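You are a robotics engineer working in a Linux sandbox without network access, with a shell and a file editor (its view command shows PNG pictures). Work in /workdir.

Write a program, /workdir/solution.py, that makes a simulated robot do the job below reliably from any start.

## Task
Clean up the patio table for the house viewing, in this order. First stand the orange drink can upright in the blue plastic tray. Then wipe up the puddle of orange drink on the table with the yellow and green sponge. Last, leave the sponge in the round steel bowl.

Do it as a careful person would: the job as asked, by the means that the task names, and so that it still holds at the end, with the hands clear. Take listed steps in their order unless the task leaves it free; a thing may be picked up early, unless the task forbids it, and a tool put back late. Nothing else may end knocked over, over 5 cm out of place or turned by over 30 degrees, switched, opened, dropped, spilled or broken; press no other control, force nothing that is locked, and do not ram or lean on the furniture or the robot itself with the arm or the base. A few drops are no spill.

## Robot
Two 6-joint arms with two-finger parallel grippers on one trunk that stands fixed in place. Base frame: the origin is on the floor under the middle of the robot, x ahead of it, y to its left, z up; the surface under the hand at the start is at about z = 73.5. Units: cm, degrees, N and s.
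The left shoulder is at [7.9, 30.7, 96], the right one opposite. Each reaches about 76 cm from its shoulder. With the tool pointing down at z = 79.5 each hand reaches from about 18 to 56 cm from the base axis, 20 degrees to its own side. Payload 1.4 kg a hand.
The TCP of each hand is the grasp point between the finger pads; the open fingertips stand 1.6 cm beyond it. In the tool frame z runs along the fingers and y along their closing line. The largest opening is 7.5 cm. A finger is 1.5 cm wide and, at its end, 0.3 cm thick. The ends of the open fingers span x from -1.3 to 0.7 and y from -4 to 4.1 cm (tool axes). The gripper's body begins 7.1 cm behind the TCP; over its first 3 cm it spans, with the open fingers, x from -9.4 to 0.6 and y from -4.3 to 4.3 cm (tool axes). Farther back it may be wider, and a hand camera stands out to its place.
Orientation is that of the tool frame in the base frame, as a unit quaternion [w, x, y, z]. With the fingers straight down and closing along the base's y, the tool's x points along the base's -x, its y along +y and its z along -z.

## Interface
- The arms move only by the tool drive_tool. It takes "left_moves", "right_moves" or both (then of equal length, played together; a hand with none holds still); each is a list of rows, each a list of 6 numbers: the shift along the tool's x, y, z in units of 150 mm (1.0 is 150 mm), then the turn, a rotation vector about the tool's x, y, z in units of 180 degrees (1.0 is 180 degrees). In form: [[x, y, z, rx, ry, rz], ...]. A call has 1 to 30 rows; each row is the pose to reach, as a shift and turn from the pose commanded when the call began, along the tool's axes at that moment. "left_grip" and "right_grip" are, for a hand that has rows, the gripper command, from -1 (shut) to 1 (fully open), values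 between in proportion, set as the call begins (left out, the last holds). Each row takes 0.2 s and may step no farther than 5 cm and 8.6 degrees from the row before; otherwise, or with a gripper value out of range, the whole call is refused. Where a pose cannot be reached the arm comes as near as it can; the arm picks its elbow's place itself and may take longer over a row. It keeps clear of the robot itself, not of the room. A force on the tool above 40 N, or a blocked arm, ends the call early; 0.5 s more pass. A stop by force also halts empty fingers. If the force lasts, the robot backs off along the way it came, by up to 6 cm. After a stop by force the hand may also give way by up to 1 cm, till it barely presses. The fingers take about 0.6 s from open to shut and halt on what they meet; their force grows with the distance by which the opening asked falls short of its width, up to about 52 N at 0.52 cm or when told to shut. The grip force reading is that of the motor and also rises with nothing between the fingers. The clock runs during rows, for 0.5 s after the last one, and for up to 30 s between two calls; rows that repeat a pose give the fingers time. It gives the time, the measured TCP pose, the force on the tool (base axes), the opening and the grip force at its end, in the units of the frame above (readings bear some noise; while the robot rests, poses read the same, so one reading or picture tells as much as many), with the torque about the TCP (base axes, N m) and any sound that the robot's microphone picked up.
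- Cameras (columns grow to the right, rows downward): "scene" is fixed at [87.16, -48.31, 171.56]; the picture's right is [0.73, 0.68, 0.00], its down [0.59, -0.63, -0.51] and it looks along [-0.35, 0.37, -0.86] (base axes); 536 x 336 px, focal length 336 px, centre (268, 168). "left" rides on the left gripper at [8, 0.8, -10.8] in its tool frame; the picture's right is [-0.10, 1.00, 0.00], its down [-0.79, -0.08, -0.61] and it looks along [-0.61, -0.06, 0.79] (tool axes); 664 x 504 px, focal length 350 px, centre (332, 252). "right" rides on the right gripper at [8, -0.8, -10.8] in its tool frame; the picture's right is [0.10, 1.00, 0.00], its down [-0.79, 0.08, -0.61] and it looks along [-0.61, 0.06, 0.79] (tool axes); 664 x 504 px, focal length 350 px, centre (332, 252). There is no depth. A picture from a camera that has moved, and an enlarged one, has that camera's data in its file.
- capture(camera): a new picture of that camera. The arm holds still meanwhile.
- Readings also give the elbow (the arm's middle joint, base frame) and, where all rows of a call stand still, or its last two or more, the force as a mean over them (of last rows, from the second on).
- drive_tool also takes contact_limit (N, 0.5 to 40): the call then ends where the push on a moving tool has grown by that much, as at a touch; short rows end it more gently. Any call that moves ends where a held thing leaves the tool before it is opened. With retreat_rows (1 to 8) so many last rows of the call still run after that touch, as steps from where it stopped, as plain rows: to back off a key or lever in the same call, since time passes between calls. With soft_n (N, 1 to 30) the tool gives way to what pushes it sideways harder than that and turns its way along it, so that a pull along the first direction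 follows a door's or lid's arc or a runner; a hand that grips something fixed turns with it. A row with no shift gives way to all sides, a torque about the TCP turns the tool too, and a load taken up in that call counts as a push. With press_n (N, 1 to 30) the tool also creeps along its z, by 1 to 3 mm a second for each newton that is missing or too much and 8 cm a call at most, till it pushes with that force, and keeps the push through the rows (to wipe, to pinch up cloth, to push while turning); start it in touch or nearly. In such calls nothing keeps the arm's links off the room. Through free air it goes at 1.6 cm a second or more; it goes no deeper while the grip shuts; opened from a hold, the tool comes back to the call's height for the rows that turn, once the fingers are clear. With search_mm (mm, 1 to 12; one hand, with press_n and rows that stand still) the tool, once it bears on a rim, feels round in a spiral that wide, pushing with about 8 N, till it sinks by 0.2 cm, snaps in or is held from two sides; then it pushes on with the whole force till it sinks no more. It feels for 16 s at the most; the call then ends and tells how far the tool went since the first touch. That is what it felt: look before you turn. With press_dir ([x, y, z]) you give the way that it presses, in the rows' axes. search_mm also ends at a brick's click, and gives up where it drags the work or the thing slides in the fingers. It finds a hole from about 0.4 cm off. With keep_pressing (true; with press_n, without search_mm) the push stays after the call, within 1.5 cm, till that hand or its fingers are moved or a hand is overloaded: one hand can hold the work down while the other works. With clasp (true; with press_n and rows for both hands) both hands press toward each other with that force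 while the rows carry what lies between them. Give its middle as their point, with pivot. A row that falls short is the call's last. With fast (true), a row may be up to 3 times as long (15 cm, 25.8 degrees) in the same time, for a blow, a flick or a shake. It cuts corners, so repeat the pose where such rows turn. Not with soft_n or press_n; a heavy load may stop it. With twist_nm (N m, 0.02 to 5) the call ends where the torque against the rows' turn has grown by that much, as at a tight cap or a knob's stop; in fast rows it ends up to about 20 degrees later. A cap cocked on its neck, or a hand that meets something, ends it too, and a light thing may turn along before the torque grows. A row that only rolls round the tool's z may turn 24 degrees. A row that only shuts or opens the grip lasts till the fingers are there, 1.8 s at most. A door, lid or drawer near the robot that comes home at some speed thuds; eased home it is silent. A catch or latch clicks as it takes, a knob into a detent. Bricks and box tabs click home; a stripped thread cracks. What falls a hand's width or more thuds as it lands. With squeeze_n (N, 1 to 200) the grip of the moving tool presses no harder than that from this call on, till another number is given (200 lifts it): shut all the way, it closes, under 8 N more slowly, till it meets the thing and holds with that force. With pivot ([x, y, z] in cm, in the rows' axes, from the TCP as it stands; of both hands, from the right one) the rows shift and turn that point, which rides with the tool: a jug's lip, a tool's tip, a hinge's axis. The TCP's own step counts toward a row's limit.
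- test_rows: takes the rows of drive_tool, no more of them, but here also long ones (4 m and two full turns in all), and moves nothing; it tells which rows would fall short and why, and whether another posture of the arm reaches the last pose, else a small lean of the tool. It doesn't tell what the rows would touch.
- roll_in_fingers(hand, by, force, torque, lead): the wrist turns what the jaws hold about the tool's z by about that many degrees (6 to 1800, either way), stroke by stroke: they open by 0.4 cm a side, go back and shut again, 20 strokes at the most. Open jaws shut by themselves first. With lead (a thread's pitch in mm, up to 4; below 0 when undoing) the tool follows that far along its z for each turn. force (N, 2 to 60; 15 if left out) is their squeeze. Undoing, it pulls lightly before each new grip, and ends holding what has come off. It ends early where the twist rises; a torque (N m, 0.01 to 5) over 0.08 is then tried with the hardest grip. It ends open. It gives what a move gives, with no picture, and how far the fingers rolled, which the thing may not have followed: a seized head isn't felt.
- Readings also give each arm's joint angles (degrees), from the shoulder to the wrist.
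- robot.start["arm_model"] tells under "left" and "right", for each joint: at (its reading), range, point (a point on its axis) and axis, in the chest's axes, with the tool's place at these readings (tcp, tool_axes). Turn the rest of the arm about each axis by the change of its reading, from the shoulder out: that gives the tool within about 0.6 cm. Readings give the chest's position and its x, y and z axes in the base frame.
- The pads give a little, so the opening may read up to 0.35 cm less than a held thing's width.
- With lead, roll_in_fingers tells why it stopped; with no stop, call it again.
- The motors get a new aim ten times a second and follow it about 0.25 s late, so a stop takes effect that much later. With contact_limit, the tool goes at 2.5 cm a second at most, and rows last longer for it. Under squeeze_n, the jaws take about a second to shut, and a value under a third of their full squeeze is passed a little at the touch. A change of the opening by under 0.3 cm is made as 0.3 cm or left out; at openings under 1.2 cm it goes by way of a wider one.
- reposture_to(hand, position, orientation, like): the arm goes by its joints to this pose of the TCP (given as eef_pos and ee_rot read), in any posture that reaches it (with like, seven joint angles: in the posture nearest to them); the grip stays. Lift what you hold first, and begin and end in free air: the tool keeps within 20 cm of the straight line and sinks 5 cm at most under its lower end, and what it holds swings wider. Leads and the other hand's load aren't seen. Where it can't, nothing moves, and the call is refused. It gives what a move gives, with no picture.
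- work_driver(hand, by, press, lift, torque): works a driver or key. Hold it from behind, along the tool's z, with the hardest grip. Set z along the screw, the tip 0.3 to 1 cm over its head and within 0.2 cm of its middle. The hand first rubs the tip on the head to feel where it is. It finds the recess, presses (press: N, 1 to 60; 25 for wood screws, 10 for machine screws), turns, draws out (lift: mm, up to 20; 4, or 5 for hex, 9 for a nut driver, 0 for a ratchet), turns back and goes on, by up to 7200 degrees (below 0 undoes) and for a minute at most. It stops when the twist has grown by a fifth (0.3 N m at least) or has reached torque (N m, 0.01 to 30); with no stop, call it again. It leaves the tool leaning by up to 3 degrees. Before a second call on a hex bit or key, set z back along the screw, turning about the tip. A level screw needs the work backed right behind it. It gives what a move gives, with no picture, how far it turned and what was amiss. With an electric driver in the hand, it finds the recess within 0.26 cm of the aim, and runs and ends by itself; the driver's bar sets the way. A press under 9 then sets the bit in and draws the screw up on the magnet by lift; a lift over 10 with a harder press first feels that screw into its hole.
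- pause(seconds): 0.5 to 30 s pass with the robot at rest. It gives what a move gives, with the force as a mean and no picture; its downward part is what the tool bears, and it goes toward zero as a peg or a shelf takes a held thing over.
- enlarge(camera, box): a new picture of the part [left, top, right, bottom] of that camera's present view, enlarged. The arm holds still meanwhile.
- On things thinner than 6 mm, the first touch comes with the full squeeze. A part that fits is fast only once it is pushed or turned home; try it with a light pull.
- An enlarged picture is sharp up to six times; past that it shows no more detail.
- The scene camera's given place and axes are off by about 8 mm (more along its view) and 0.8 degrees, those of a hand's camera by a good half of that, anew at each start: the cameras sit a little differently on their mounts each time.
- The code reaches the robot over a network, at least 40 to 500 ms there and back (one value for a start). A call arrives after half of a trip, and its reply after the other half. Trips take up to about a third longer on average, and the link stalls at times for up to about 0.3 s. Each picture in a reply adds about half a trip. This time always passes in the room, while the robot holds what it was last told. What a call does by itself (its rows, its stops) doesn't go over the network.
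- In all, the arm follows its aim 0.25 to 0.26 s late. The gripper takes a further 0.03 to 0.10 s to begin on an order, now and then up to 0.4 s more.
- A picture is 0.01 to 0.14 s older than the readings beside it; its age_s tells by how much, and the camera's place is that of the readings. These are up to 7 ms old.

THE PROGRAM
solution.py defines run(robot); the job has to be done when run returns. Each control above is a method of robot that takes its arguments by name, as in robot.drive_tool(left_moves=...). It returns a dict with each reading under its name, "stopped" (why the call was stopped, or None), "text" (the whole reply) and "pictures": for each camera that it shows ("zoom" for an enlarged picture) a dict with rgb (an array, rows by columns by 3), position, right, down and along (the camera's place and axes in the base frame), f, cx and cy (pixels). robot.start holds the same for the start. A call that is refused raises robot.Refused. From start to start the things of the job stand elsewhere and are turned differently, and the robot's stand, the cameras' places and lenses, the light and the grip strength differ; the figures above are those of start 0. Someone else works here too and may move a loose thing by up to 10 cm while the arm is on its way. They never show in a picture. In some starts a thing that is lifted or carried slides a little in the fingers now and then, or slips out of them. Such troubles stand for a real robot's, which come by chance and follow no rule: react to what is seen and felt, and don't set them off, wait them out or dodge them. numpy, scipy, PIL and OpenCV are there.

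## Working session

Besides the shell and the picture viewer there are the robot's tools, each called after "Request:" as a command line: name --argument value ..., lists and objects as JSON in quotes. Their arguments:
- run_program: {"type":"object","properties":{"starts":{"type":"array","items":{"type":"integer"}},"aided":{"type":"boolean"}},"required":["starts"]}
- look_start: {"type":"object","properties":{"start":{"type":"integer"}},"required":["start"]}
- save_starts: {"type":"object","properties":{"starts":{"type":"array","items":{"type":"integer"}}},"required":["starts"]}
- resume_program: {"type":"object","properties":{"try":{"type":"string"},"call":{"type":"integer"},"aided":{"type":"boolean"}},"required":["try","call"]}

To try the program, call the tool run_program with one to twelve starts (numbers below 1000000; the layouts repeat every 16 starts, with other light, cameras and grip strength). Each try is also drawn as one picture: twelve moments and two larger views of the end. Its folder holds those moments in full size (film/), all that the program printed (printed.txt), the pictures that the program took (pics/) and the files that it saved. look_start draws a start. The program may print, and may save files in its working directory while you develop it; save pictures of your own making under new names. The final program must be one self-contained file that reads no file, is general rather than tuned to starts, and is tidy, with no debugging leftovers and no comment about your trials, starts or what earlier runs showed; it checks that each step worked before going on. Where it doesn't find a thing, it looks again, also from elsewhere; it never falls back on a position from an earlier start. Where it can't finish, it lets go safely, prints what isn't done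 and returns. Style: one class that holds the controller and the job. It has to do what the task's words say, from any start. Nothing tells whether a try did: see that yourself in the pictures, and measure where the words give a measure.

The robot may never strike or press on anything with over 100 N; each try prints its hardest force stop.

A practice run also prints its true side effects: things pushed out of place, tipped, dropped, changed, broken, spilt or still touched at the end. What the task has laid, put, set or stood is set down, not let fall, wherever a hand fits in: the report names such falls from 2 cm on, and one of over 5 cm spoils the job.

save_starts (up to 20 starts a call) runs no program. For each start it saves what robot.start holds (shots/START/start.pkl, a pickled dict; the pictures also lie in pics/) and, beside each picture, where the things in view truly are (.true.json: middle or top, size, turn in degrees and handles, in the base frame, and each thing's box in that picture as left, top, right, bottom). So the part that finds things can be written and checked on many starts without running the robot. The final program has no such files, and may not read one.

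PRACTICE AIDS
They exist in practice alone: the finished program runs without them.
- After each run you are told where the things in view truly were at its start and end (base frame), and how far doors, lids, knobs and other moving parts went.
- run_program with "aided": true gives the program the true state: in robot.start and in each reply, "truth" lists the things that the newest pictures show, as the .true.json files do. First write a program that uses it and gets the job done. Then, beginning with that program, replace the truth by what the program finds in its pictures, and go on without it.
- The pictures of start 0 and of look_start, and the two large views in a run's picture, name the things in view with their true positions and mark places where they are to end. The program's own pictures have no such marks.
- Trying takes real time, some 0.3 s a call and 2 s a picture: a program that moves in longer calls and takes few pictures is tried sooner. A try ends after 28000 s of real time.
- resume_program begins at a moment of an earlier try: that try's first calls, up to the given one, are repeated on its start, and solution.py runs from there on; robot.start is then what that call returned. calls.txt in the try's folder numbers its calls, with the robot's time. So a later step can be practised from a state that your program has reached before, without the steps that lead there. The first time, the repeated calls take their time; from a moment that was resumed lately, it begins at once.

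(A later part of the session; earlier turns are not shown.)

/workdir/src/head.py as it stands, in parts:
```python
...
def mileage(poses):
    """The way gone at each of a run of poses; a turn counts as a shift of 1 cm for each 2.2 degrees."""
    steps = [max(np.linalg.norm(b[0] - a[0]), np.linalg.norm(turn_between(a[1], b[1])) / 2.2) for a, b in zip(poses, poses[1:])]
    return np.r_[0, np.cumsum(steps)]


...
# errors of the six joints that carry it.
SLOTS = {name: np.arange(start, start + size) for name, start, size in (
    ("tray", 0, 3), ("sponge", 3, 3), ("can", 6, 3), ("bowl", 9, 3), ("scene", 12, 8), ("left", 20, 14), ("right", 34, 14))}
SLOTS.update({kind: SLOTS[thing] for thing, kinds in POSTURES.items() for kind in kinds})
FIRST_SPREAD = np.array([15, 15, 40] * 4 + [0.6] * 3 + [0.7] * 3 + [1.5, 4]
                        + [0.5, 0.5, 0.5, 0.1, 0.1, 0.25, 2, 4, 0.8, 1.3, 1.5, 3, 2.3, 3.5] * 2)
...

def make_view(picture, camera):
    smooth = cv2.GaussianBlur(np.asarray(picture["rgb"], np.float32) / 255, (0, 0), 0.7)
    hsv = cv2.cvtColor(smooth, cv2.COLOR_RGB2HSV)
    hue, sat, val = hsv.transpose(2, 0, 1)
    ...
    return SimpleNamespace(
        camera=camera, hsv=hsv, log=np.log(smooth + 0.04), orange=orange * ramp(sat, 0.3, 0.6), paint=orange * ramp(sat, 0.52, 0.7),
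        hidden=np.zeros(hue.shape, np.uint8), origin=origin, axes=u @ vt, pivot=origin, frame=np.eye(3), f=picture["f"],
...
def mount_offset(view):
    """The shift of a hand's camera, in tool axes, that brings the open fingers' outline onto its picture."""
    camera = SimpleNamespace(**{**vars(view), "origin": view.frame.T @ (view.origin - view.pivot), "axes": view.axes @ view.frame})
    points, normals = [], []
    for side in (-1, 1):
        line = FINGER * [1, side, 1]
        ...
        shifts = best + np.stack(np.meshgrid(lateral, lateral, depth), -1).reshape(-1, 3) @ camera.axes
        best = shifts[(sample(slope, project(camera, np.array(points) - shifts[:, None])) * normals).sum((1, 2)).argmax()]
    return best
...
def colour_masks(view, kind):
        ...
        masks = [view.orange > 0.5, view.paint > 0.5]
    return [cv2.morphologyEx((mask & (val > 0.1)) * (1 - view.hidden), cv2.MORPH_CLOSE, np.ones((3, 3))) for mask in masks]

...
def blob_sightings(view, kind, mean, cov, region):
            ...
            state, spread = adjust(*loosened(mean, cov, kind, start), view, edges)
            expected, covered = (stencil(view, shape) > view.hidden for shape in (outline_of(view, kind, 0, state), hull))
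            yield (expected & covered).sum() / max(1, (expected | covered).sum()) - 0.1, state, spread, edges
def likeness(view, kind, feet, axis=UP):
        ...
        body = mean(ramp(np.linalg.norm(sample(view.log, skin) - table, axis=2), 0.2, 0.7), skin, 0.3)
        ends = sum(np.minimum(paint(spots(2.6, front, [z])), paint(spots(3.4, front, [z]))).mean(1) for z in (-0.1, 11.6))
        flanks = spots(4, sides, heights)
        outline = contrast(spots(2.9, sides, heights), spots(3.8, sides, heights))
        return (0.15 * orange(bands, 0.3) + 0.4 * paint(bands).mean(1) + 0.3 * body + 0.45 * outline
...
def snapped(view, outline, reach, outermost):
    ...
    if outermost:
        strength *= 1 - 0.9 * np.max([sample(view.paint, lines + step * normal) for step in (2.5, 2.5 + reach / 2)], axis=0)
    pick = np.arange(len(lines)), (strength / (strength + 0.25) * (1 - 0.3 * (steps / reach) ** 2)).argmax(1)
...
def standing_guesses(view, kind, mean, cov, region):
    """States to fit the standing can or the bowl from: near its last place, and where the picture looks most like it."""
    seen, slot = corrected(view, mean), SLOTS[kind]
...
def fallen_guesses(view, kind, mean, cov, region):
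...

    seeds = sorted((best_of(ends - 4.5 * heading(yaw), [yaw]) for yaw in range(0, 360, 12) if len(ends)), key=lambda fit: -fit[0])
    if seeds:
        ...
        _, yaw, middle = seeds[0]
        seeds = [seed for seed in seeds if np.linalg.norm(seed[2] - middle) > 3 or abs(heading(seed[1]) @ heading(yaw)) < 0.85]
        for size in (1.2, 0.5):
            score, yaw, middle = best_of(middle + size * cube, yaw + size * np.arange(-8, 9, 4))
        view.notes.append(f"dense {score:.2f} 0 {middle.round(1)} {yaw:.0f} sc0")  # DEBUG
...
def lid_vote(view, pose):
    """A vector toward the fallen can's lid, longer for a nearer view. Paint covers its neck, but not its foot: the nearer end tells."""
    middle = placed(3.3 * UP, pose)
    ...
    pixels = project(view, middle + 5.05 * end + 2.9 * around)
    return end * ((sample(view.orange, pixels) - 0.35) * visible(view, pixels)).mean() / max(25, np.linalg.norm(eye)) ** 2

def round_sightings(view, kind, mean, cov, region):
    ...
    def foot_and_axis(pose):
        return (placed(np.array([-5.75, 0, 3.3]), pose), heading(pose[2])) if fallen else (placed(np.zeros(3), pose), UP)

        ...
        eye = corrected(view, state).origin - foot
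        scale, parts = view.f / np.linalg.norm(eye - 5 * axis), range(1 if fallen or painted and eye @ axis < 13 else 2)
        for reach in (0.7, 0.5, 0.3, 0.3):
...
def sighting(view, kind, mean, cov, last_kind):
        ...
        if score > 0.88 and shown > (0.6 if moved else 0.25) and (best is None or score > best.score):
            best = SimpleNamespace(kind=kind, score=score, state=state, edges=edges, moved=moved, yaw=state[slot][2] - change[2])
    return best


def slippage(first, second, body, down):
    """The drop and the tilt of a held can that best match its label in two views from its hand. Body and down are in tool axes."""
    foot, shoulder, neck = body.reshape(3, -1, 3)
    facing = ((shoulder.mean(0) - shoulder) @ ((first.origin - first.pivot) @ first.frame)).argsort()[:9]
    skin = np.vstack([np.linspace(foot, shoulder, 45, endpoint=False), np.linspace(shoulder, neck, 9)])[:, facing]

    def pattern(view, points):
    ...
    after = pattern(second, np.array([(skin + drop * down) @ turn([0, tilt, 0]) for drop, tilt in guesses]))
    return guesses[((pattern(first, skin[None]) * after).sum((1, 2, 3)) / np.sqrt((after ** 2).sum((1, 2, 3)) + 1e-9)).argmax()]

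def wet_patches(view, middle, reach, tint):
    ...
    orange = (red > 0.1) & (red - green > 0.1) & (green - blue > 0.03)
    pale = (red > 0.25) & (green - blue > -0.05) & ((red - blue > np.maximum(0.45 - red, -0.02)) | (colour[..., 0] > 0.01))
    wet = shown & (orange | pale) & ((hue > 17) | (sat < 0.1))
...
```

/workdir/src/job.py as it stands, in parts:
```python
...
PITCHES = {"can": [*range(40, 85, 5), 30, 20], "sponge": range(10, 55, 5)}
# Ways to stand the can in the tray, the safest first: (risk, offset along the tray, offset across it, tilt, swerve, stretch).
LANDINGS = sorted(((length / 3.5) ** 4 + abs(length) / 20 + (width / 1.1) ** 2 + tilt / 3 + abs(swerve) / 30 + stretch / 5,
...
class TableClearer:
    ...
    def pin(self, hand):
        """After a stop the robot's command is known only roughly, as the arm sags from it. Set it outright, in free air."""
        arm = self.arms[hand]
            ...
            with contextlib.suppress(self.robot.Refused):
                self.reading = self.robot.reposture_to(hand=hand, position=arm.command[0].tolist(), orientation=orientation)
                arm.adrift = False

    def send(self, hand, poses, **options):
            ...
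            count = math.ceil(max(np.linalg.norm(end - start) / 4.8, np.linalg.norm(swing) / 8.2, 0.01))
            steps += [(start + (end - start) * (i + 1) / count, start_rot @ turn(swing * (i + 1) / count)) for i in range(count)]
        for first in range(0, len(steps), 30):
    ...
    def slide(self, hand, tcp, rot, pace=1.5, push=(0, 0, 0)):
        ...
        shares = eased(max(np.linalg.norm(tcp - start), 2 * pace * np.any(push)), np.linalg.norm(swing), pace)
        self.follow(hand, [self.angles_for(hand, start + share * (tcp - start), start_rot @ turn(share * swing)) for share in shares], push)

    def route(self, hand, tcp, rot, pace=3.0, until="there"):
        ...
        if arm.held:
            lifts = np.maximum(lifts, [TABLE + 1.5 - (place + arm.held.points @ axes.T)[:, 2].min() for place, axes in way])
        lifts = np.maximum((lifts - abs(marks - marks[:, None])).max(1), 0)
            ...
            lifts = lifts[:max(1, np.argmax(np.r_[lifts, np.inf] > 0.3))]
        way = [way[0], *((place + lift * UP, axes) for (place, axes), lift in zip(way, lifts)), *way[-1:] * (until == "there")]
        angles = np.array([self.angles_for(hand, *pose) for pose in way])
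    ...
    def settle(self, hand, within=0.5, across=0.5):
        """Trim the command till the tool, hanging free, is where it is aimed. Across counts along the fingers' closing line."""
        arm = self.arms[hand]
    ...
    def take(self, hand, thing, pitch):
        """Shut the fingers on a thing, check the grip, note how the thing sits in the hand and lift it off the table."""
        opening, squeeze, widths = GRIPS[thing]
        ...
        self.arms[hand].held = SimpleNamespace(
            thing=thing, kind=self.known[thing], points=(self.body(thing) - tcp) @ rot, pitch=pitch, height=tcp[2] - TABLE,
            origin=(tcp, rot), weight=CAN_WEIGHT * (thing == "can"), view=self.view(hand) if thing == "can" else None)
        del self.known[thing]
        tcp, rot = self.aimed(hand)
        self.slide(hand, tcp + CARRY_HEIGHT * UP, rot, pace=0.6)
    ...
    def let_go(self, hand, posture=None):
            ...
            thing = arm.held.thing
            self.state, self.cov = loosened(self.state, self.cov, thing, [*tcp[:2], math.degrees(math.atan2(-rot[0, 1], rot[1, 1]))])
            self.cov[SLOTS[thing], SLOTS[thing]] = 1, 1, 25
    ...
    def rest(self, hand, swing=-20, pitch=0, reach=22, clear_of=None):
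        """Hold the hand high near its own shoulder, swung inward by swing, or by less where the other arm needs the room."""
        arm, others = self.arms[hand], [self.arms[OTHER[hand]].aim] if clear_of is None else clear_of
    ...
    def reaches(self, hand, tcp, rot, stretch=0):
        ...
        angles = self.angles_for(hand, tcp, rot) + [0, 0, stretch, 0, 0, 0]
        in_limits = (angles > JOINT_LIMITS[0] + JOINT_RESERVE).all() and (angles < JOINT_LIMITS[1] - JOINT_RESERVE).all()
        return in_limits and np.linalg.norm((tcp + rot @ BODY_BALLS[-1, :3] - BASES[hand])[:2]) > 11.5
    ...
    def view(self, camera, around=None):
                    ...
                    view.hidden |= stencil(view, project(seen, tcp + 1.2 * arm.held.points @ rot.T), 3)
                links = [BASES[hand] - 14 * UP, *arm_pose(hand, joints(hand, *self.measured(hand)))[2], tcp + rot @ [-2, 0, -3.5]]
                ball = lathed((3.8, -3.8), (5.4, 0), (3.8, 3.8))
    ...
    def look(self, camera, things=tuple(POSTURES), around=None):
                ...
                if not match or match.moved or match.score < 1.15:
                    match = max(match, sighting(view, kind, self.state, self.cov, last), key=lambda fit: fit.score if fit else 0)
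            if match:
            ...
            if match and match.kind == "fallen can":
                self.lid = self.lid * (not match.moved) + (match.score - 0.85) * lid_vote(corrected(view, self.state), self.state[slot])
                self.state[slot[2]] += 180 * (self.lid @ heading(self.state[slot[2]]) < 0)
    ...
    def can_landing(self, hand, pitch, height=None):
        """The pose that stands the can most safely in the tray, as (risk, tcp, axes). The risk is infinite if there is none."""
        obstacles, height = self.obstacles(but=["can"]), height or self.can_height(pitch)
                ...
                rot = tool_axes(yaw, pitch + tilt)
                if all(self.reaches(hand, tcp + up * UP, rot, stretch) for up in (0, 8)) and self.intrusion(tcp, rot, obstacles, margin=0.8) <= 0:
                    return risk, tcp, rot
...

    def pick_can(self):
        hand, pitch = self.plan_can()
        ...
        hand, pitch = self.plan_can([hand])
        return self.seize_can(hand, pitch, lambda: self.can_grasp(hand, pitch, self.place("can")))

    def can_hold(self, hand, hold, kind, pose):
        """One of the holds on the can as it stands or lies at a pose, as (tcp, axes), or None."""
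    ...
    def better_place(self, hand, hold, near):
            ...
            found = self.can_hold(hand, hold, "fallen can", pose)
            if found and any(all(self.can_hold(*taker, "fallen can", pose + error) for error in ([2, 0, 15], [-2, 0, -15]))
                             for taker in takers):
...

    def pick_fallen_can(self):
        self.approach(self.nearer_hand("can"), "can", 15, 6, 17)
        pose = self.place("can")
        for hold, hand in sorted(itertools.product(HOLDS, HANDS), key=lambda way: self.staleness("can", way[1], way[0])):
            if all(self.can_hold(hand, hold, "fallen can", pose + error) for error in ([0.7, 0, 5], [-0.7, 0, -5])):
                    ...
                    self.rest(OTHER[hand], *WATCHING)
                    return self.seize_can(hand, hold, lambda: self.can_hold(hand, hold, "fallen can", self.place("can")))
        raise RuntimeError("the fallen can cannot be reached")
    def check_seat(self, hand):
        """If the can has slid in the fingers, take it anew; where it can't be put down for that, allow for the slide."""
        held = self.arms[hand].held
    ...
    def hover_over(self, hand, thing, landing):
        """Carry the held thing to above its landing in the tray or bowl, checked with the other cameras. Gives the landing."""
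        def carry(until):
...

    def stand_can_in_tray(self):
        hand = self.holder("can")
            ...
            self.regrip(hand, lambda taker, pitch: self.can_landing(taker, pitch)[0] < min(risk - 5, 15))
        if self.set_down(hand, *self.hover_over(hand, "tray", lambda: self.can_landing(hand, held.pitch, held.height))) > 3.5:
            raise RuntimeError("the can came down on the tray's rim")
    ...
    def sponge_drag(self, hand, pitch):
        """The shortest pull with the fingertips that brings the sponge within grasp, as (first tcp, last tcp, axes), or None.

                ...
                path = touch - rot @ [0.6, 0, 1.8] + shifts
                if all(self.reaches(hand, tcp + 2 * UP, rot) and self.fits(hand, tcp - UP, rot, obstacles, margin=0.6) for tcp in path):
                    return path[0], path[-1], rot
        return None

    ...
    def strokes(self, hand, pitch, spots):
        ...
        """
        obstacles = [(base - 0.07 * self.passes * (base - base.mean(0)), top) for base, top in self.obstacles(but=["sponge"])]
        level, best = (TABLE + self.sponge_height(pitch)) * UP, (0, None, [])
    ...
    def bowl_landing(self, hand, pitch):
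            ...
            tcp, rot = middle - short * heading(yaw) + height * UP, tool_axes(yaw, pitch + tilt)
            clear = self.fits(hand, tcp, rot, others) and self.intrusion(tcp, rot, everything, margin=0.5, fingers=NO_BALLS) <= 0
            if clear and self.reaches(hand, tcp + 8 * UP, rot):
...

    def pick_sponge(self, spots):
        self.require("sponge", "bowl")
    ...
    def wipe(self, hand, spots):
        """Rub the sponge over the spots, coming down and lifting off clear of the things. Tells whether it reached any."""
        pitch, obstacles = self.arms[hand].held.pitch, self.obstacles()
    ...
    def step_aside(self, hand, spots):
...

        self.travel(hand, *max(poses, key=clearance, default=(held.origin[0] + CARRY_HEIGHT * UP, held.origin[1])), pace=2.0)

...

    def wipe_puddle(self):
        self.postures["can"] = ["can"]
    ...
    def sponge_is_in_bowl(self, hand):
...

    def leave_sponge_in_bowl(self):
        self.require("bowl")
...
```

View /tmp/a.png

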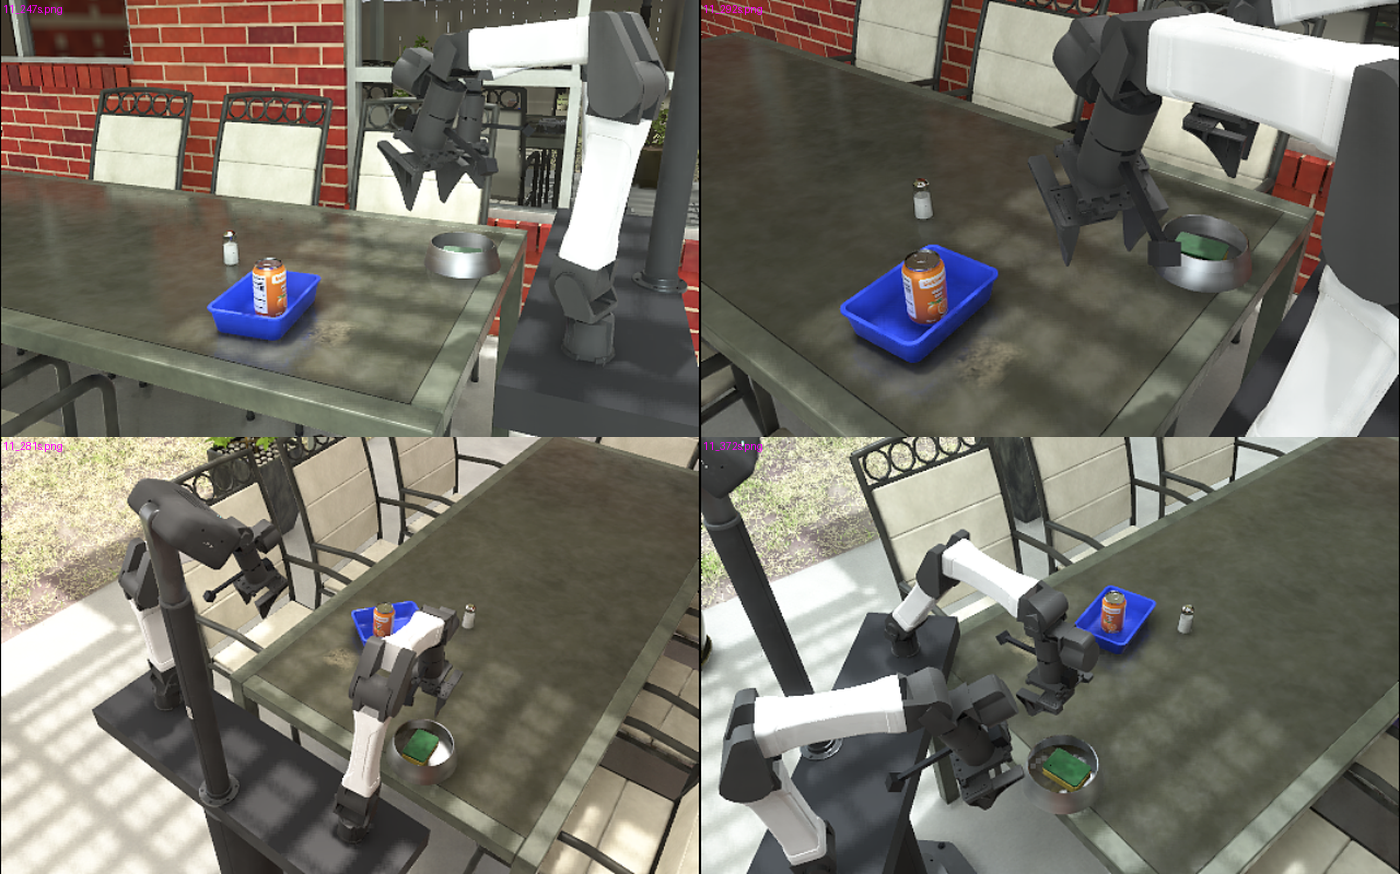

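```bash
cd /workdir; python -m black --version 2>&1 | head -1; python -m pyflakes --version 2>&1 | head -1; for f in src/head.py src/job.py; do awk -v f=$f 'length>120 && !/# DEBUG/ {print f":"NR": "length}' $f; done | tr '\n' ' '
```

```text
python3.13: No module named black
python3.13: No module named pyflakes
src/head.py:185: 128 src/head.py:201: 124 src/head.py:216: 132 src/head.py:277: 131 src/head.py:294: 122 src/head.py:354: 123 src/head.py:401: 122 src/head.py:439: 122 src/head.py:480: 124 src/head.py:495: 121 src/head.py:535: 130 src/head.py:543: 127 src/head.py:555: 136 src/head.py:562: 122 src/head.py:570: 121 src/head.py:577: 123 src/head.py:611: 129 src/head.py:616: 131 src/head.py:628: 128 src/head.py:637: 122 src/head.py:647: 123 src/job.py:12: 126 src/job.py:13: 123 src/job.py:65: 124 src/job.py:70: 124 src/job.py:79: 129 src/job.py:114: 140 src/job.py:128: 124 src/job.py:132: 127 src/job.py:150: 128 src/job.py:168: 121 src/job.py:176: 123 src/job.py:198: 133 src/job.py:215: 125 src/job.py:262: 121 src/job.py:309: 130 src/job.py:345: 129 src/job.py:354: 136 src/job.py:456: 128 src/job.py:464: 146 src/job.py:543: 123 src/job.py:551: 121 src/job.py:557: 121 src/job.py:561: 121 src/job.py:572: 127 src/job.py:606: 126 src/job.py:640: 126 src/job.py:644: 124 src/job.py:658: 136 src/job.py:671: 126 src/job.py:702: 129 src/job.py:793: 123 src/job.py:826: 125 
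```

```bash
cd /workdir/dev; cp ../src/head.py head_v6.py; cp ../src/job.py job_v6.py; cat > e_.py <<'EOF'
def fix(path, table):
    lines = open(path).read().split('\n')
    for (a, b), (check, new) in sorted(((k if isinstance(k, tuple) else (k, k)), v) for k, v in table.items())[::-1]:
        assert check in '\n'.join(lines[a - 1:b]), (a, check, lines[a - 1:b])
        lines[a - 1:b] = new.strip('\n').split('\n')
    open(path, 'w').write('\n'.join(lines))

fix('/workdir/src/head.py', {
185: ('steps = [max(', '''
    steps = [max(np.linalg.norm(b[0] - a[0]), np.linalg.norm(turn_between(a[1], b[1])) / 2.2)
             for a, b in zip(poses, poses[1:])]'''),
(200, 201): ('SLOTS = {name', '''
SLOTS = {name: np.arange(start, start + size) for name, start, size in (
    ("tray", 0, 3), ("sponge", 3, 3), ("can", 6, 3), ("bowl", 9, 3),
    ("scene", 12, 8), ("left", 20, 14), ("right", 34, 14))}'''),
(216, 218): ('camera=camera, hsv', '''
        camera=camera, hsv=hsv, log=np.log(smooth + 0.04), hidden=np.zeros(hue.shape, np.uint8),
        orange=orange * ramp(sat, 0.3, 0.6), paint=orange * ramp(sat, 0.52, 0.7),
        origin=origin, axes=u @ vt, pivot=origin, frame=np.eye(3),
        f=picture["f"], barrel=0.0, centre=np.array([picture["cx"], picture["cy"]]))'''),
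277: ('camera = SimpleNamespace', '''
    camera = SimpleNamespace(**{**vars(view), "origin": view.frame.T @ (view.origin - view.pivot),
                                "axes": view.axes @ view.frame})'''),
294: ('best = shifts[', '''
        across_outline = sample(slope, project(camera, np.array(points) - shifts[:, None])) * normals
        best = shifts[across_outline.sum((1, 2)).argmax()]'''),
354: ('return [cv2.morph', '''
    usable = (val > 0.1) * (1 - view.hidden)
    return [cv2.morphologyEx(mask * usable, cv2.MORPH_CLOSE, np.ones((3, 3))) for mask in masks]'''),
401: ('expected, covered', '''
            expected = stencil(view, outline_of(view, kind, 0, state)) > view.hidden
            covered = stencil(view, hull) > view.hidden'''),
439: ('ends = sum(', '''
        ends = sum(np.minimum(paint(spots(2.6, front, [z])), paint(spots(3.4, front, [z]))).mean(1)
                   for z in (-0.1, 11.6))'''),
480: ('strength *= 1', '''
        beyond = np.max([sample(view.paint, lines + step * normal) for step in (2.5, 2.5 + reach / 2)], axis=0)
        strength *= 1 - 0.9 * beyond'''),
495: ('States to fit the standing', '''
    """States to fit the standing can or the bowl from: near its last place, and wherever the picture looks like it."""'''),
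535: ('seeds = sorted(', '''
    seeds = [best_of(ends - 4.5 * heading(yaw), [yaw]) for yaw in range(0, 360, 12) if len(ends)]
    seeds.sort(key=lambda seed: -seed[0])'''),
543: ('seeds = [seed for', '''
        seeds = [seed for seed in seeds
                 if np.linalg.norm(seed[2] - middle) > 3 or abs(heading(seed[1]) @ heading(yaw)) < 0.85]'''),
555: ('A vector toward', '''
    """A vector toward the fallen can's lid, longer for a nearer view. Paint covers the can's neck but not its foot."""'''),
562: ('return end * (', '''
    painted = ((sample(view.orange, pixels) - 0.35) * visible(view, pixels)).mean()
    return end * painted / max(25, np.linalg.norm(eye)) ** 2'''),
570: ('return (placed(', '''
        if fallen:
            return placed(np.array([-5.75, 0, 3.3]), pose), heading(pose[2])
        return placed(np.zeros(3), pose), UP'''),
(575, 578): ('scale, parts =', '''
        scale = view.f / np.linalg.norm(eye - 5 * axis)
        parts = range(1 if fallen or painted and eye @ axis < 13 else 2)
        for reach in (0.7, 0.5, 0.3, 0.3):
            pixels = max(2, round(reach * scale))
            found = [snapped(view, outline_of(view, kind, part, state), pixels, painted and not part) for part in parts]'''),
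611: ('best = SimpleNamespace', '''
            best = SimpleNamespace(kind=kind, score=score, state=state, edges=edges, moved=moved,
                                   yaw=state[slot][2] - change[2])'''),
616: ('The drop and the tilt', '''
    """The drop and the tilt of a held can that best match its label in two views from its hand.

    Its body and the way down are given in tool axes.
    """'''),
628: ('return guesses[', '''
    match = (pattern(first, skin[None]) * after).sum((1, 2, 3)) / np.sqrt((after ** 2).sum((1, 2, 3)) + 1e-9)
    return guesses[match.argmax()]'''),
637: ('cells = np.stack', '''
    steps = np.arange(-reach, reach, 0.25)
    cells = np.stack(np.meshgrid(middle[0] + steps, middle[1] + steps, TABLE), -1)[:, :, 0]'''),
647: ('pale = (red', '''
    burnt_out = colour[..., 0] > 0.01
    pale = (red > 0.25) & (green - blue > -0.05) & (burnt_out | (red - blue > np.maximum(0.45 - red, -0.02)))'''),
})

fix('/workdir/src/job.py', {
(12, 15): ('Ways to stand the can', '''
# Ways to stand the can in the tray, the safest first: (risk, offset along it, offset across it, tilt, swerve, stretch).
LANDINGS = sorted(
    ((length / 3.5) ** 4 + abs(length) / 20 + (width / 1.1) ** 2 + tilt / 3 + abs(swerve) / 30 + stretch / 5,
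     length, width, tilt, swerve, stretch)
    for length in (0, 1.5, -1.5, 3, -3, 4.2, -4.2, 5, -5, 5.8, -5.8) for width in np.arange(-5, 6) * 0.65
    for tilt in (0, 4, 8, 12) for swerve in SWERVES[:5] for stretch in (0, 6))'''),
65: ('After a stop the robot', '''
        """After a stop the robot's command is known only roughly, as the arm sags from it. Set it anew, in free air."""'''),
70: ('self.reading = self.robot.reposture_to', '''
                self.reading = self.robot.reposture_to(
                    hand=hand, position=arm.command[0].tolist(), orientation=orientation)'''),
79: ('steps += [(start', '''
            shares = np.arange(1, count + 1) / count
            steps += [(start + share * (end - start), start_rot @ turn(share * swing)) for share in shares]'''),
114: ('self.follow(hand, [self.angles_for', '''
        way = [(start + share * (tcp - start), start_rot @ turn(share * swing)) for share in shares]
        self.follow(hand, [self.angles_for(hand, *pose) for pose in way], push)'''),
128: ('lifts = np.maximum(lifts, [TABLE', '''
            lowest = np.array([(place + arm.held.points @ axes.T)[:, 2].min() for place, axes in way])
            lifts = np.maximum(lifts, TABLE + 1.5 - lowest)'''),
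132: ('way = [way[0], *((place', '''
        raised = [(place + lift * UP, axes) for (place, axes), lift in zip(way, lifts)]
        way = way[:1] + raised + (way[-1:] if until == "there" else [])'''),
150: ('Trim the command', '''
        """Trim the command till the tool, hanging free, is where it is aimed. Across is along the closing line."""'''),
168: ('Shut the fingers on', '''
        """Shut the fingers on a thing, check the grip, note how the thing sits in the hand and lift it."""'''),
(176, 177): ('thing=thing, kind=', '''
            thing=thing, kind=self.known[thing], points=(self.body(thing) - tcp) @ rot,
            pitch=pitch, height=tcp[2] - TABLE, origin=(tcp, rot),
            weight=CAN_WEIGHT * (thing == "can"), view=self.view(hand) if thing == "can" else None)'''),
(197, 198): ('self.state, self.cov = loosened', '''
            thing, yaw = arm.held.thing, math.degrees(math.atan2(-rot[0, 1], rot[1, 1]))
            self.state, self.cov = loosened(self.state, self.cov, thing, [*tcp[:2], yaw])'''),
215: ('Hold the hand high', '''
        """Hold the hand high near its own shoulder, swung inward by swing, or by less if the other arm needs room."""'''),
262: ('in_limits = (', '''
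        in_limits = ((angles > JOINT_LIMITS[0] + JOINT_RESERVE) & (angles < JOINT_LIMITS[1] - JOINT_RESERVE)).all()'''),
309: ('links = [BASES', '''
                places = arm_pose(hand, joints(hand, *self.measured(hand)))[2]
                links = [BASES[hand] - 14 * UP, *places, tcp + rot @ [-2, 0, -3.5]]'''),
345: ('match = max(match', '''
                    fit = sighting(view, kind, self.state, self.cov, last)
                    if fit and (not match or fit.score > match.score):
                        match = fit'''),
354: ('self.lid = self.lid', '''
                vote = (match.score - 0.85) * lid_vote(corrected(view, self.state), self.state[slot])
                self.lid = vote if match.moved else self.lid + vote'''),
456: ('The pose that stands the can', '''
        """The pose that stands the can most safely in the tray, as (risk, tcp, axes); an infinite risk for none."""'''),
464: ('if all(self.reaches', '''
                reached = all(self.reaches(hand, tcp + up * UP, rot, stretch) for up in (0, 8))
                if reached and self.intrusion(tcp, rot, obstacles, margin=0.8) <= 0:'''),
543: ('if found and any(all(', '''
            errors = np.array([[2, 0, 15], [-2, 0, -15]])
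            if found and any(all(self.can_hold(*taker, "fallen can", pose + error) for error in errors)'''),
551: ('for hold, hand in sorted', '''
        for hold, hand in sorted(itertools.product(HOLDS, HANDS), key=lambda way: self.staleness("can", *way[::-1])):'''),
557: ('return self.seize_can(hand, hold', '''
                    return self.seize_can(
                        hand, hold, lambda: self.can_hold(hand, hold, "fallen can", self.place("can")))'''),
561: ('If the can has slid', '''
        """If the can has slid in the fingers, take it anew; where it can't be put down for that, allow for it."""'''),
572: ('Carry the held thing to above', '''
        """Carry the held thing to above its landing in the tray or bowl, watched by the other cameras.

        Gives the landing's pose.
        """'''),
606: ('if self.set_down(hand, *self.hover_over(hand, "tray"', '''
        landing = self.hover_over(hand, "tray", lambda: self.can_landing(hand, held.pitch, held.height))
        if self.set_down(hand, *landing) > 3.5:'''),
(640, 644): ('The shortest pull', '''
        """The shortest pull that brings the sponge within grasp, as (first tcp, last tcp, axes), or None.

        The fingertips press on it behind its middle, where it doesn't tip.
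        """
        pose, obstacles = self.place("sponge"), self.obstacles(but=["sponge"])
        size = SHAPES[self.known["sponge"]][0].max(0)'''),
658: ('if all(self.reaches(hand, tcp + 2', '''
                if all(self.reaches(hand, tcp + 2 * UP, rot) and self.fits(hand, tcp - UP, rot, obstacles, margin=0.6)
                       for tcp in path):'''),
671: ('obstacles = [(base', '''
        shrink = 0.07 * self.passes
        obstacles = [(base - shrink * (base - base.mean(0)), top) for base, top in self.obstacles(but=["sponge"])]'''),
(702, 703): ('clear = self.fits', '''
            clear = self.intrusion(tcp, rot, everything, margin=0.5, fingers=NO_BALLS) <= 0
            if clear and self.fits(hand, tcp, rot, others) and self.reaches(hand, tcp + 8 * UP, rot):'''),
793: ('Rub the sponge over', '''
        """Rub the sponge over the spots, coming down and lifting off clear of things. Tells if it reached any."""'''),
826: ('self.travel(hand, *max(poses', '''
        origin = held.origin[0] + CARRY_HEIGHT * UP, held.origin[1]
        self.travel(hand, *max(poses, key=clearance, default=origin), pace=2.0)'''),
})
from ed import Ed
e=Ed('/workdir/src/job.py')
e.sub('''    def attempt(self, action):
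        try:''','''    def attempt(self, action):
        """Tells whether an action went through. Whatever goes wrong, the hands are still to let go safely."""
        try:''')
e.sub('except (RuntimeError, self.robot.Refused) as mishap:','except Exception as mishap:')
e.save()
EOF
python e_.py && ./build.sh && awk 'length>120 {print NR": "length": "$0}' ../solution.py; diff <(cat head_v6.py job_v6.py) <(cat ../src/head.py ../src/job.py) | grep '^<' | cut -c1-150 | head -80
```

```text
<     steps = [max(np.linalg.norm(b[0] - a[0]), np.linalg.norm(turn_between(a[1], b[1])) / 2.2) for a, b in zip(poses, poses[1:])]
<     ("tray", 0, 3), ("sponge", 3, 3), ("can", 6, 3), ("bowl", 9, 3), ("scene", 12, 8), ("left", 20, 14), ("right", 34, 14))}
<         camera=camera, hsv=hsv, log=np.log(smooth + 0.04), orange=orange * ramp(sat, 0.3, 0.6), paint=orange * ramp(sat, 0.52, 0.7),
<         hidden=np.zeros(hue.shape, np.uint8), origin=origin, axes=u @ vt, pivot=origin, frame=np.eye(3), f=picture["f"],
<         barrel=0.0, centre=np.array([picture["cx"], picture["cy"]]))
<     camera = SimpleNamespace(**{**vars(view), "origin": view.frame.T @ (view.origin - view.pivot), "axes": view.axes @ view.frame})
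<         best = shifts[(sample(slope, project(camera, np.array(points) - shifts[:, None])) * normals).sum((1, 2)).argmax()]
<     return [cv2.morphologyEx((mask & (val > 0.1)) * (1 - view.hidden), cv2.MORPH_CLOSE, np.ones((3, 3))) for mask in masks]
<             expected, covered = (stencil(view, shape) > view.hidden for shape in (outline_of(view, kind, 0, state), hull))
<         ends = sum(np.minimum(paint(spots(2.6, front, [z])), paint(spots(3.4, front, [z]))).mean(1) for z in (-0.1, 11.6))
<         strength *= 1 - 0.9 * np.max([sample(view.paint, lines + step * normal) for step in (2.5, 2.5 + reach / 2)], axis=0)
<     """States to fit the standing can or the bowl from: near its last place, and where the picture looks most like it."""
<     seeds = sorted((best_of(ends - 4.5 * heading(yaw), [yaw]) for yaw in range(0, 360, 12) if len(ends)), key=lambda fit: -fit[0])
<         seeds = [seed for seed in seeds if np.linalg.norm(seed[2] - middle) > 3 or abs(heading(seed[1]) @ heading(yaw)) < 0.85]
<     """A vector toward the fallen can's lid, longer for a nearer view. Paint covers its neck, but not its foot: the nearer end tells."""
<     return end * ((sample(view.orange, pixels) - 0.35) * visible(view, pixels)).mean() / max(25, np.linalg.norm(eye)) ** 2
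<         return (placed(np.array([-5.75, 0, 3.3]), pose), heading(pose[2])) if fallen else (placed(np.zeros(3), pose), UP)
<         scale, parts = view.f / np.linalg.norm(eye - 5 * axis), range(1 if fallen or painted and eye @ axis < 13 else 2)
<             found = [snapped(view, outline_of(view, kind, part, state), max(2, round(reach * scale)), painted and not part)
<                      for part in parts]
<             best = SimpleNamespace(kind=kind, score=score, state=state, edges=edges, moved=moved, yaw=state[slot][2] - change[2])
<     """The drop and the tilt of a held can that best match its label in two views from its hand. Body and down are in tool axes."""
<     return guesses[((pattern(first, skin[None]) * after).sum((1, 2, 3)) / np.sqrt((after ** 2).sum((1, 2, 3)) + 1e-9)).argmax()]
<     cells = np.stack(np.meshgrid(*(centre + np.arange(-reach, reach, 0.25) for centre in middle[:2]), TABLE), -1)[:, :, 0]
<     pale = (red > 0.25) & (green - blue > -0.05) & ((red - blue > np.maximum(0.45 - red, -0.02)) | (colour[..., 0] > 0.01))
< # Ways to stand the can in the tray, the safest first: (risk, offset along the tray, offset across it, tilt, swerve, stretch).
< LANDINGS = sorted(((length / 3.5) ** 4 + abs(length) / 20 + (width / 1.1) ** 2 + tilt / 3 + abs(swerve) / 30 + stretch / 5,
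<                    length, width, tilt, swerve, stretch) for length, width, tilt, swerve, stretch in itertools.product(
<     (0, 1.5, -1.5, 3, -3, 4.2, -4.2, 5, -5, 5.8, -5.8), np.arange(-5, 6) * 0.65, (0, 4, 8, 12), SWERVES[:5], (0, 6)))
<         """After a stop the robot's command is known only roughly, as the arm sags from it. Set it outright, in free air."""
<                 self.reading = self.robot.reposture_to(hand=hand, position=arm.command[0].tolist(), orientation=orientation)
<             steps += [(start + (end - start) * (i + 1) / count, start_rot @ turn(swing * (i + 1) / count)) for i in range(count)]
<         self.follow(hand, [self.angles_for(hand, start + share * (tcp - start), start_rot @ turn(share * swing)) for share in shares], push)
<             lifts = np.maximum(lifts, [TABLE + 1.5 - (place + arm.held.points @ axes.T)[:, 2].min() for place, axes in way])
<         way = [way[0], *((place + lift * UP, axes) for (place, axes), lift in zip(way, lifts)), *way[-1:] * (until == "there")]
<         """Trim the command till the tool, hanging free, is where it is aimed. Across counts along the fingers' closing line."""
<         """Shut the fingers on a thing, check the grip, note how the thing sits in the hand and lift it off the table."""
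<             thing=thing, kind=self.known[thing], points=(self.body(thing) - tcp) @ rot, pitch=pitch, height=tcp[2] - TABLE,
<             origin=(tcp, rot), weight=CAN_WEIGHT * (thing == "can"), view=self.view(hand) if thing == "can" else None)
<             thing = arm.held.thing
<             self.state, self.cov = loosened(self.state, self.cov, thing, [*tcp[:2], math.degrees(math.atan2(-rot[0, 1], rot[1, 1]))])
<         """Hold the hand high near its own shoulder, swung inward by swing, or by less where the other arm needs the room."""
<         in_limits = (angles > JOINT_LIMITS[0] + JOINT_RESERVE).all() and (angles < JOINT_LIMITS[1] - JOINT_RESERVE).all()
<                 links = [BASES[hand] - 14 * UP, *arm_pose(hand, joints(hand, *self.measured(hand)))[2], tcp + rot @ [-2, 0, -3.5]]
<                     match = max(match, sighting(view, kind, self.state, self.cov, last), key=lambda fit: fit.score if fit else 0)
<                 self.lid = self.lid * (not match.moved) + (match.score - 0.85) * lid_vote(corrected(view, self.state), self.state[slot])
<         """The pose that stands the can most safely in the tray, as (risk, tcp, axes). The risk is infinite if there is none."""
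<                 if all(self.reaches(hand, tcp + up * UP, rot, stretch) for up in (0, 8)) and self.intrusion(tcp, rot, obstacles, margin=0.8) <= 0:
<             if found and any(all(self.can_hold(*taker, "fallen can", pose + error) for error in ([2, 0, 15], [-2, 0, -15]))
<         for hold, hand in sorted(itertools.product(HOLDS, HANDS), key=lambda way: self.staleness("can", way[1], way[0])):
<                     return self.seize_can(hand, hold, lambda: self.can_hold(hand, hold, "fallen can", self.place("can")))
<         """If the can has slid in the fingers, take it anew; where it can't be put down for that, allow for the slide."""
<         """Carry the held thing to above its landing in the tray or bowl, checked with the other cameras. Gives the landing."""
<         if self.set_down(hand, *self.hover_over(hand, "tray", lambda: self.can_landing(hand, held.pitch, held.height))) > 3.5:
<         """The shortest pull with the fingertips that brings the sponge within grasp, as (first tcp, last tcp, axes), or None.
<         They press on it behind its middle, where it doesn't tip.
<         pose, obstacles, size = self.place("sponge"), self.obstacles(but=["sponge"]), SHAPES[self.known["sponge"]][0].max(0)
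<                 if all(self.reaches(hand, tcp + 2 * UP, rot) and self.fits(hand, tcp - UP, rot, obstacles, margin=0.6) for tcp in path):
<         obstacles = [(base - 0.07 * self.passes * (base - base.mean(0)), top) for base, top in self.obstacles(but=["sponge"])]
<             clear = self.fits(hand, tcp, rot, others) and self.intrusion(tcp, rot, everything, margin=0.5, fingers=NO_BALLS) <= 0
<             if clear and self.reaches(hand, tcp + 8 * UP, rot):
<         """Rub the sponge over the spots, coming down and lifting off clear of the things. Tells whether it reached any."""
<         self.travel(hand, *max(poses, key=clearance, default=(held.origin[0] + CARRY_HEIGHT * UP, held.origin[1])), pace=2.0)
<         except (RuntimeError, self.robot.Refused) as mishap:
```

```bash
cd /workdir/dev; python - <<'EOF'
import ast,collections,re
src=open('/workdir/solution.py').read();t=ast.parse(src)
uses=collections.Counter(n.id for n in ast.walk(t) if isinstance(n,ast.Name) and isinstance(n.ctx,ast.Load));uses.update(n.attr for n in ast.walk(t) if isinstance(n,ast.Attribute) and isinstance(n.ctx,ast.Load))
for n in ast.walk(t):
    if isinstance(n,ast.FunctionDef):
        if not uses[n.name] and n.name not in('__init__','run'): print('unused def',n.name)
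        loads={m.id for m in ast.walk(n) if isinstance(m,ast.Name) and isinstance(m.ctx,ast.Load)}
        st={m.id for m in ast.walk(n) if isinstance(m,ast.Name) and isinstance(m.ctx,ast.Store)}|{a.arg for a in n.args.args}
        if st-loads-{'_'}: print('unused in',n.name,st-loads-{'_'})
    if isinstance(n,ast.Attribute) and isinstance(n.ctx,ast.Store) and not uses[n.attr]: print('attr',n.attr)
for n in t.body:
    if isinstance(n,ast.Assign):
        for m in ast.walk(n.targets[0]):
            if isinstance(m,ast.Name) and not uses[m.id]: print('const',m.id)
print('no doc:',[n.name for n in ast.walk(t) if isinstance(n,ast.FunctionDef) and not ast.get_docstring(n) and n.end_lineno-n.lineno>7])
print([l.strip()[:110] for l in src.split('\n') if re.search(r'DEBUG|notes|print\(|open\(|truth|\btrial|\bstart \d',l)])
EOF
OMP_NUM_THREADS=1 timeout 500 python fake.py 1 move 2>&1 | sed -E 's/ can\[.*pud[^]]*\]//' | cut -c1-170 | tail -20
```

```text
unused in fallen_guesses {'cov'}
unused in attempt {'self'}
no doc: ['make_view', '__init__', 'pick_can', 'pick_fallen_can', 'stand_can_in_tray', 'pick_sponge', 'wipe_puddle', 'leave_sponge_in_bowl', 'run']
['print("Not done: some of the puddle is left.")', 'print(f"{action.__name__.replace(\'_\', \' \')}: {mishap}")', 'print("Not done: " + ", ".join(step.__name__.replace("_", " ") for step in steps) + ".")']
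5.0 10s the sponge cannot be reached | Not done: wipe puddle, leave sponge in bowl.
7.0 2s body pick_can/seize_can/close_in/travel
15.0 3s passes 1 left 0.0
16 runs 1 failed
```

```bash
cd /workdir/dev; sed -n 1,200p fake.py | grep -n "move" | cut -c1-220; OMP_NUM_THREADS=1 timeout 560 python fake.py 5 move 2>&1 | grep -E "Not done|failed" | cut -c1-330
```

```text
7:    def __init__(s,L,puddle,moves,rng):
9:        s.reading={k:v for k,v in START.items() if k!='pictures'};s.T={k:v.copy() for k,v in L.items()};s.P=puddle;s.moves=moves;s.log=[];s.calls=0;s.rows=0;s.post={k:k for k in L};s.inhand={};s.wetleft=puddle
37:        if thing in s.moves: s.T[thing]=s.moves.pop(thing)
63:    s,i,mode=a;rng=np.random.default_rng([s,i]);L,P=base(s);moves={}
81:                if ok(L,P,k,p): moves[k]=p;break
82:    desc=f"{s}.{i} "+' '.join(f'{k[:3]}{moves.get(k,L[k]).round().astype(int).tolist()}' for k in L).replace(', ',',')+f' pud{P.mean(0)[:2].round().astype(int).tolist()}'
83:    j=Fake(L,P,moves,rng);o=io.StringIO();t=time.time()
87:    msgs=[l.split(': ',1)[-1] if not l.startswith('Not') else l for l in o.getvalue().split('\n') if l and 'has been moved' not in l]
5.0 can[45,21,-178] tra[66,34,5] spo[72,-4,157] bow[56,-10,-133] pud[60, 12] 10s the sponge cannot be reached | Not done: wipe puddle, leave sponge in bowl.
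80 runs 1 failed
```

```bash
cd /workdir/dev; cat > e_.py <<'EOF'
from ed import Ed
e=Ed('/workdir/src/job.py')
def doc(sig,text): e.sub(f'    def {sig}:\n',f'    def {sig}:\n        """{text}"""\n')
doc('pick_can(self)','Look at the tray and the standing can from near, and take the can. Gives the hand that holds it.')
doc('pick_fallen_can(self)','Take the fallen can by a hold that can put it down better. Gives the hand that holds it.')
doc('stand_can_in_tray(self)','The first step. A can that has fallen over is stood up on the table first.')
doc('pick_sponge(self, spots)','Take the sponge, drawn nearer if need be, so as to wipe the spots. Gives the hand that holds it.')
doc('wipe_puddle(self)','The second step: wipe and look, till nothing is left or, after more passes, only a drop.')
doc('leave_sponge_in_bowl(self)','The last step.')
doc('run(self)','Do the steps in their order. If one cannot be done, put back what is held and say what is left.')
e.save()
e=Ed('/workdir/src/head.py')
e.sub('def make_view(picture, camera):\n','def make_view(picture, camera):\n    """A picture with its camera, in the colour measures that the searches use. Hidden marks what to leave out."""\n')
e.save()
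EOF
python e_.py; ./build.sh; cd ..; awk 'length>120' solution.py; grep -c DEBUG solution.py; wc -l solution.py; cp solution.py dev/final_a.py
```

```text
0
1647 solution.py
```

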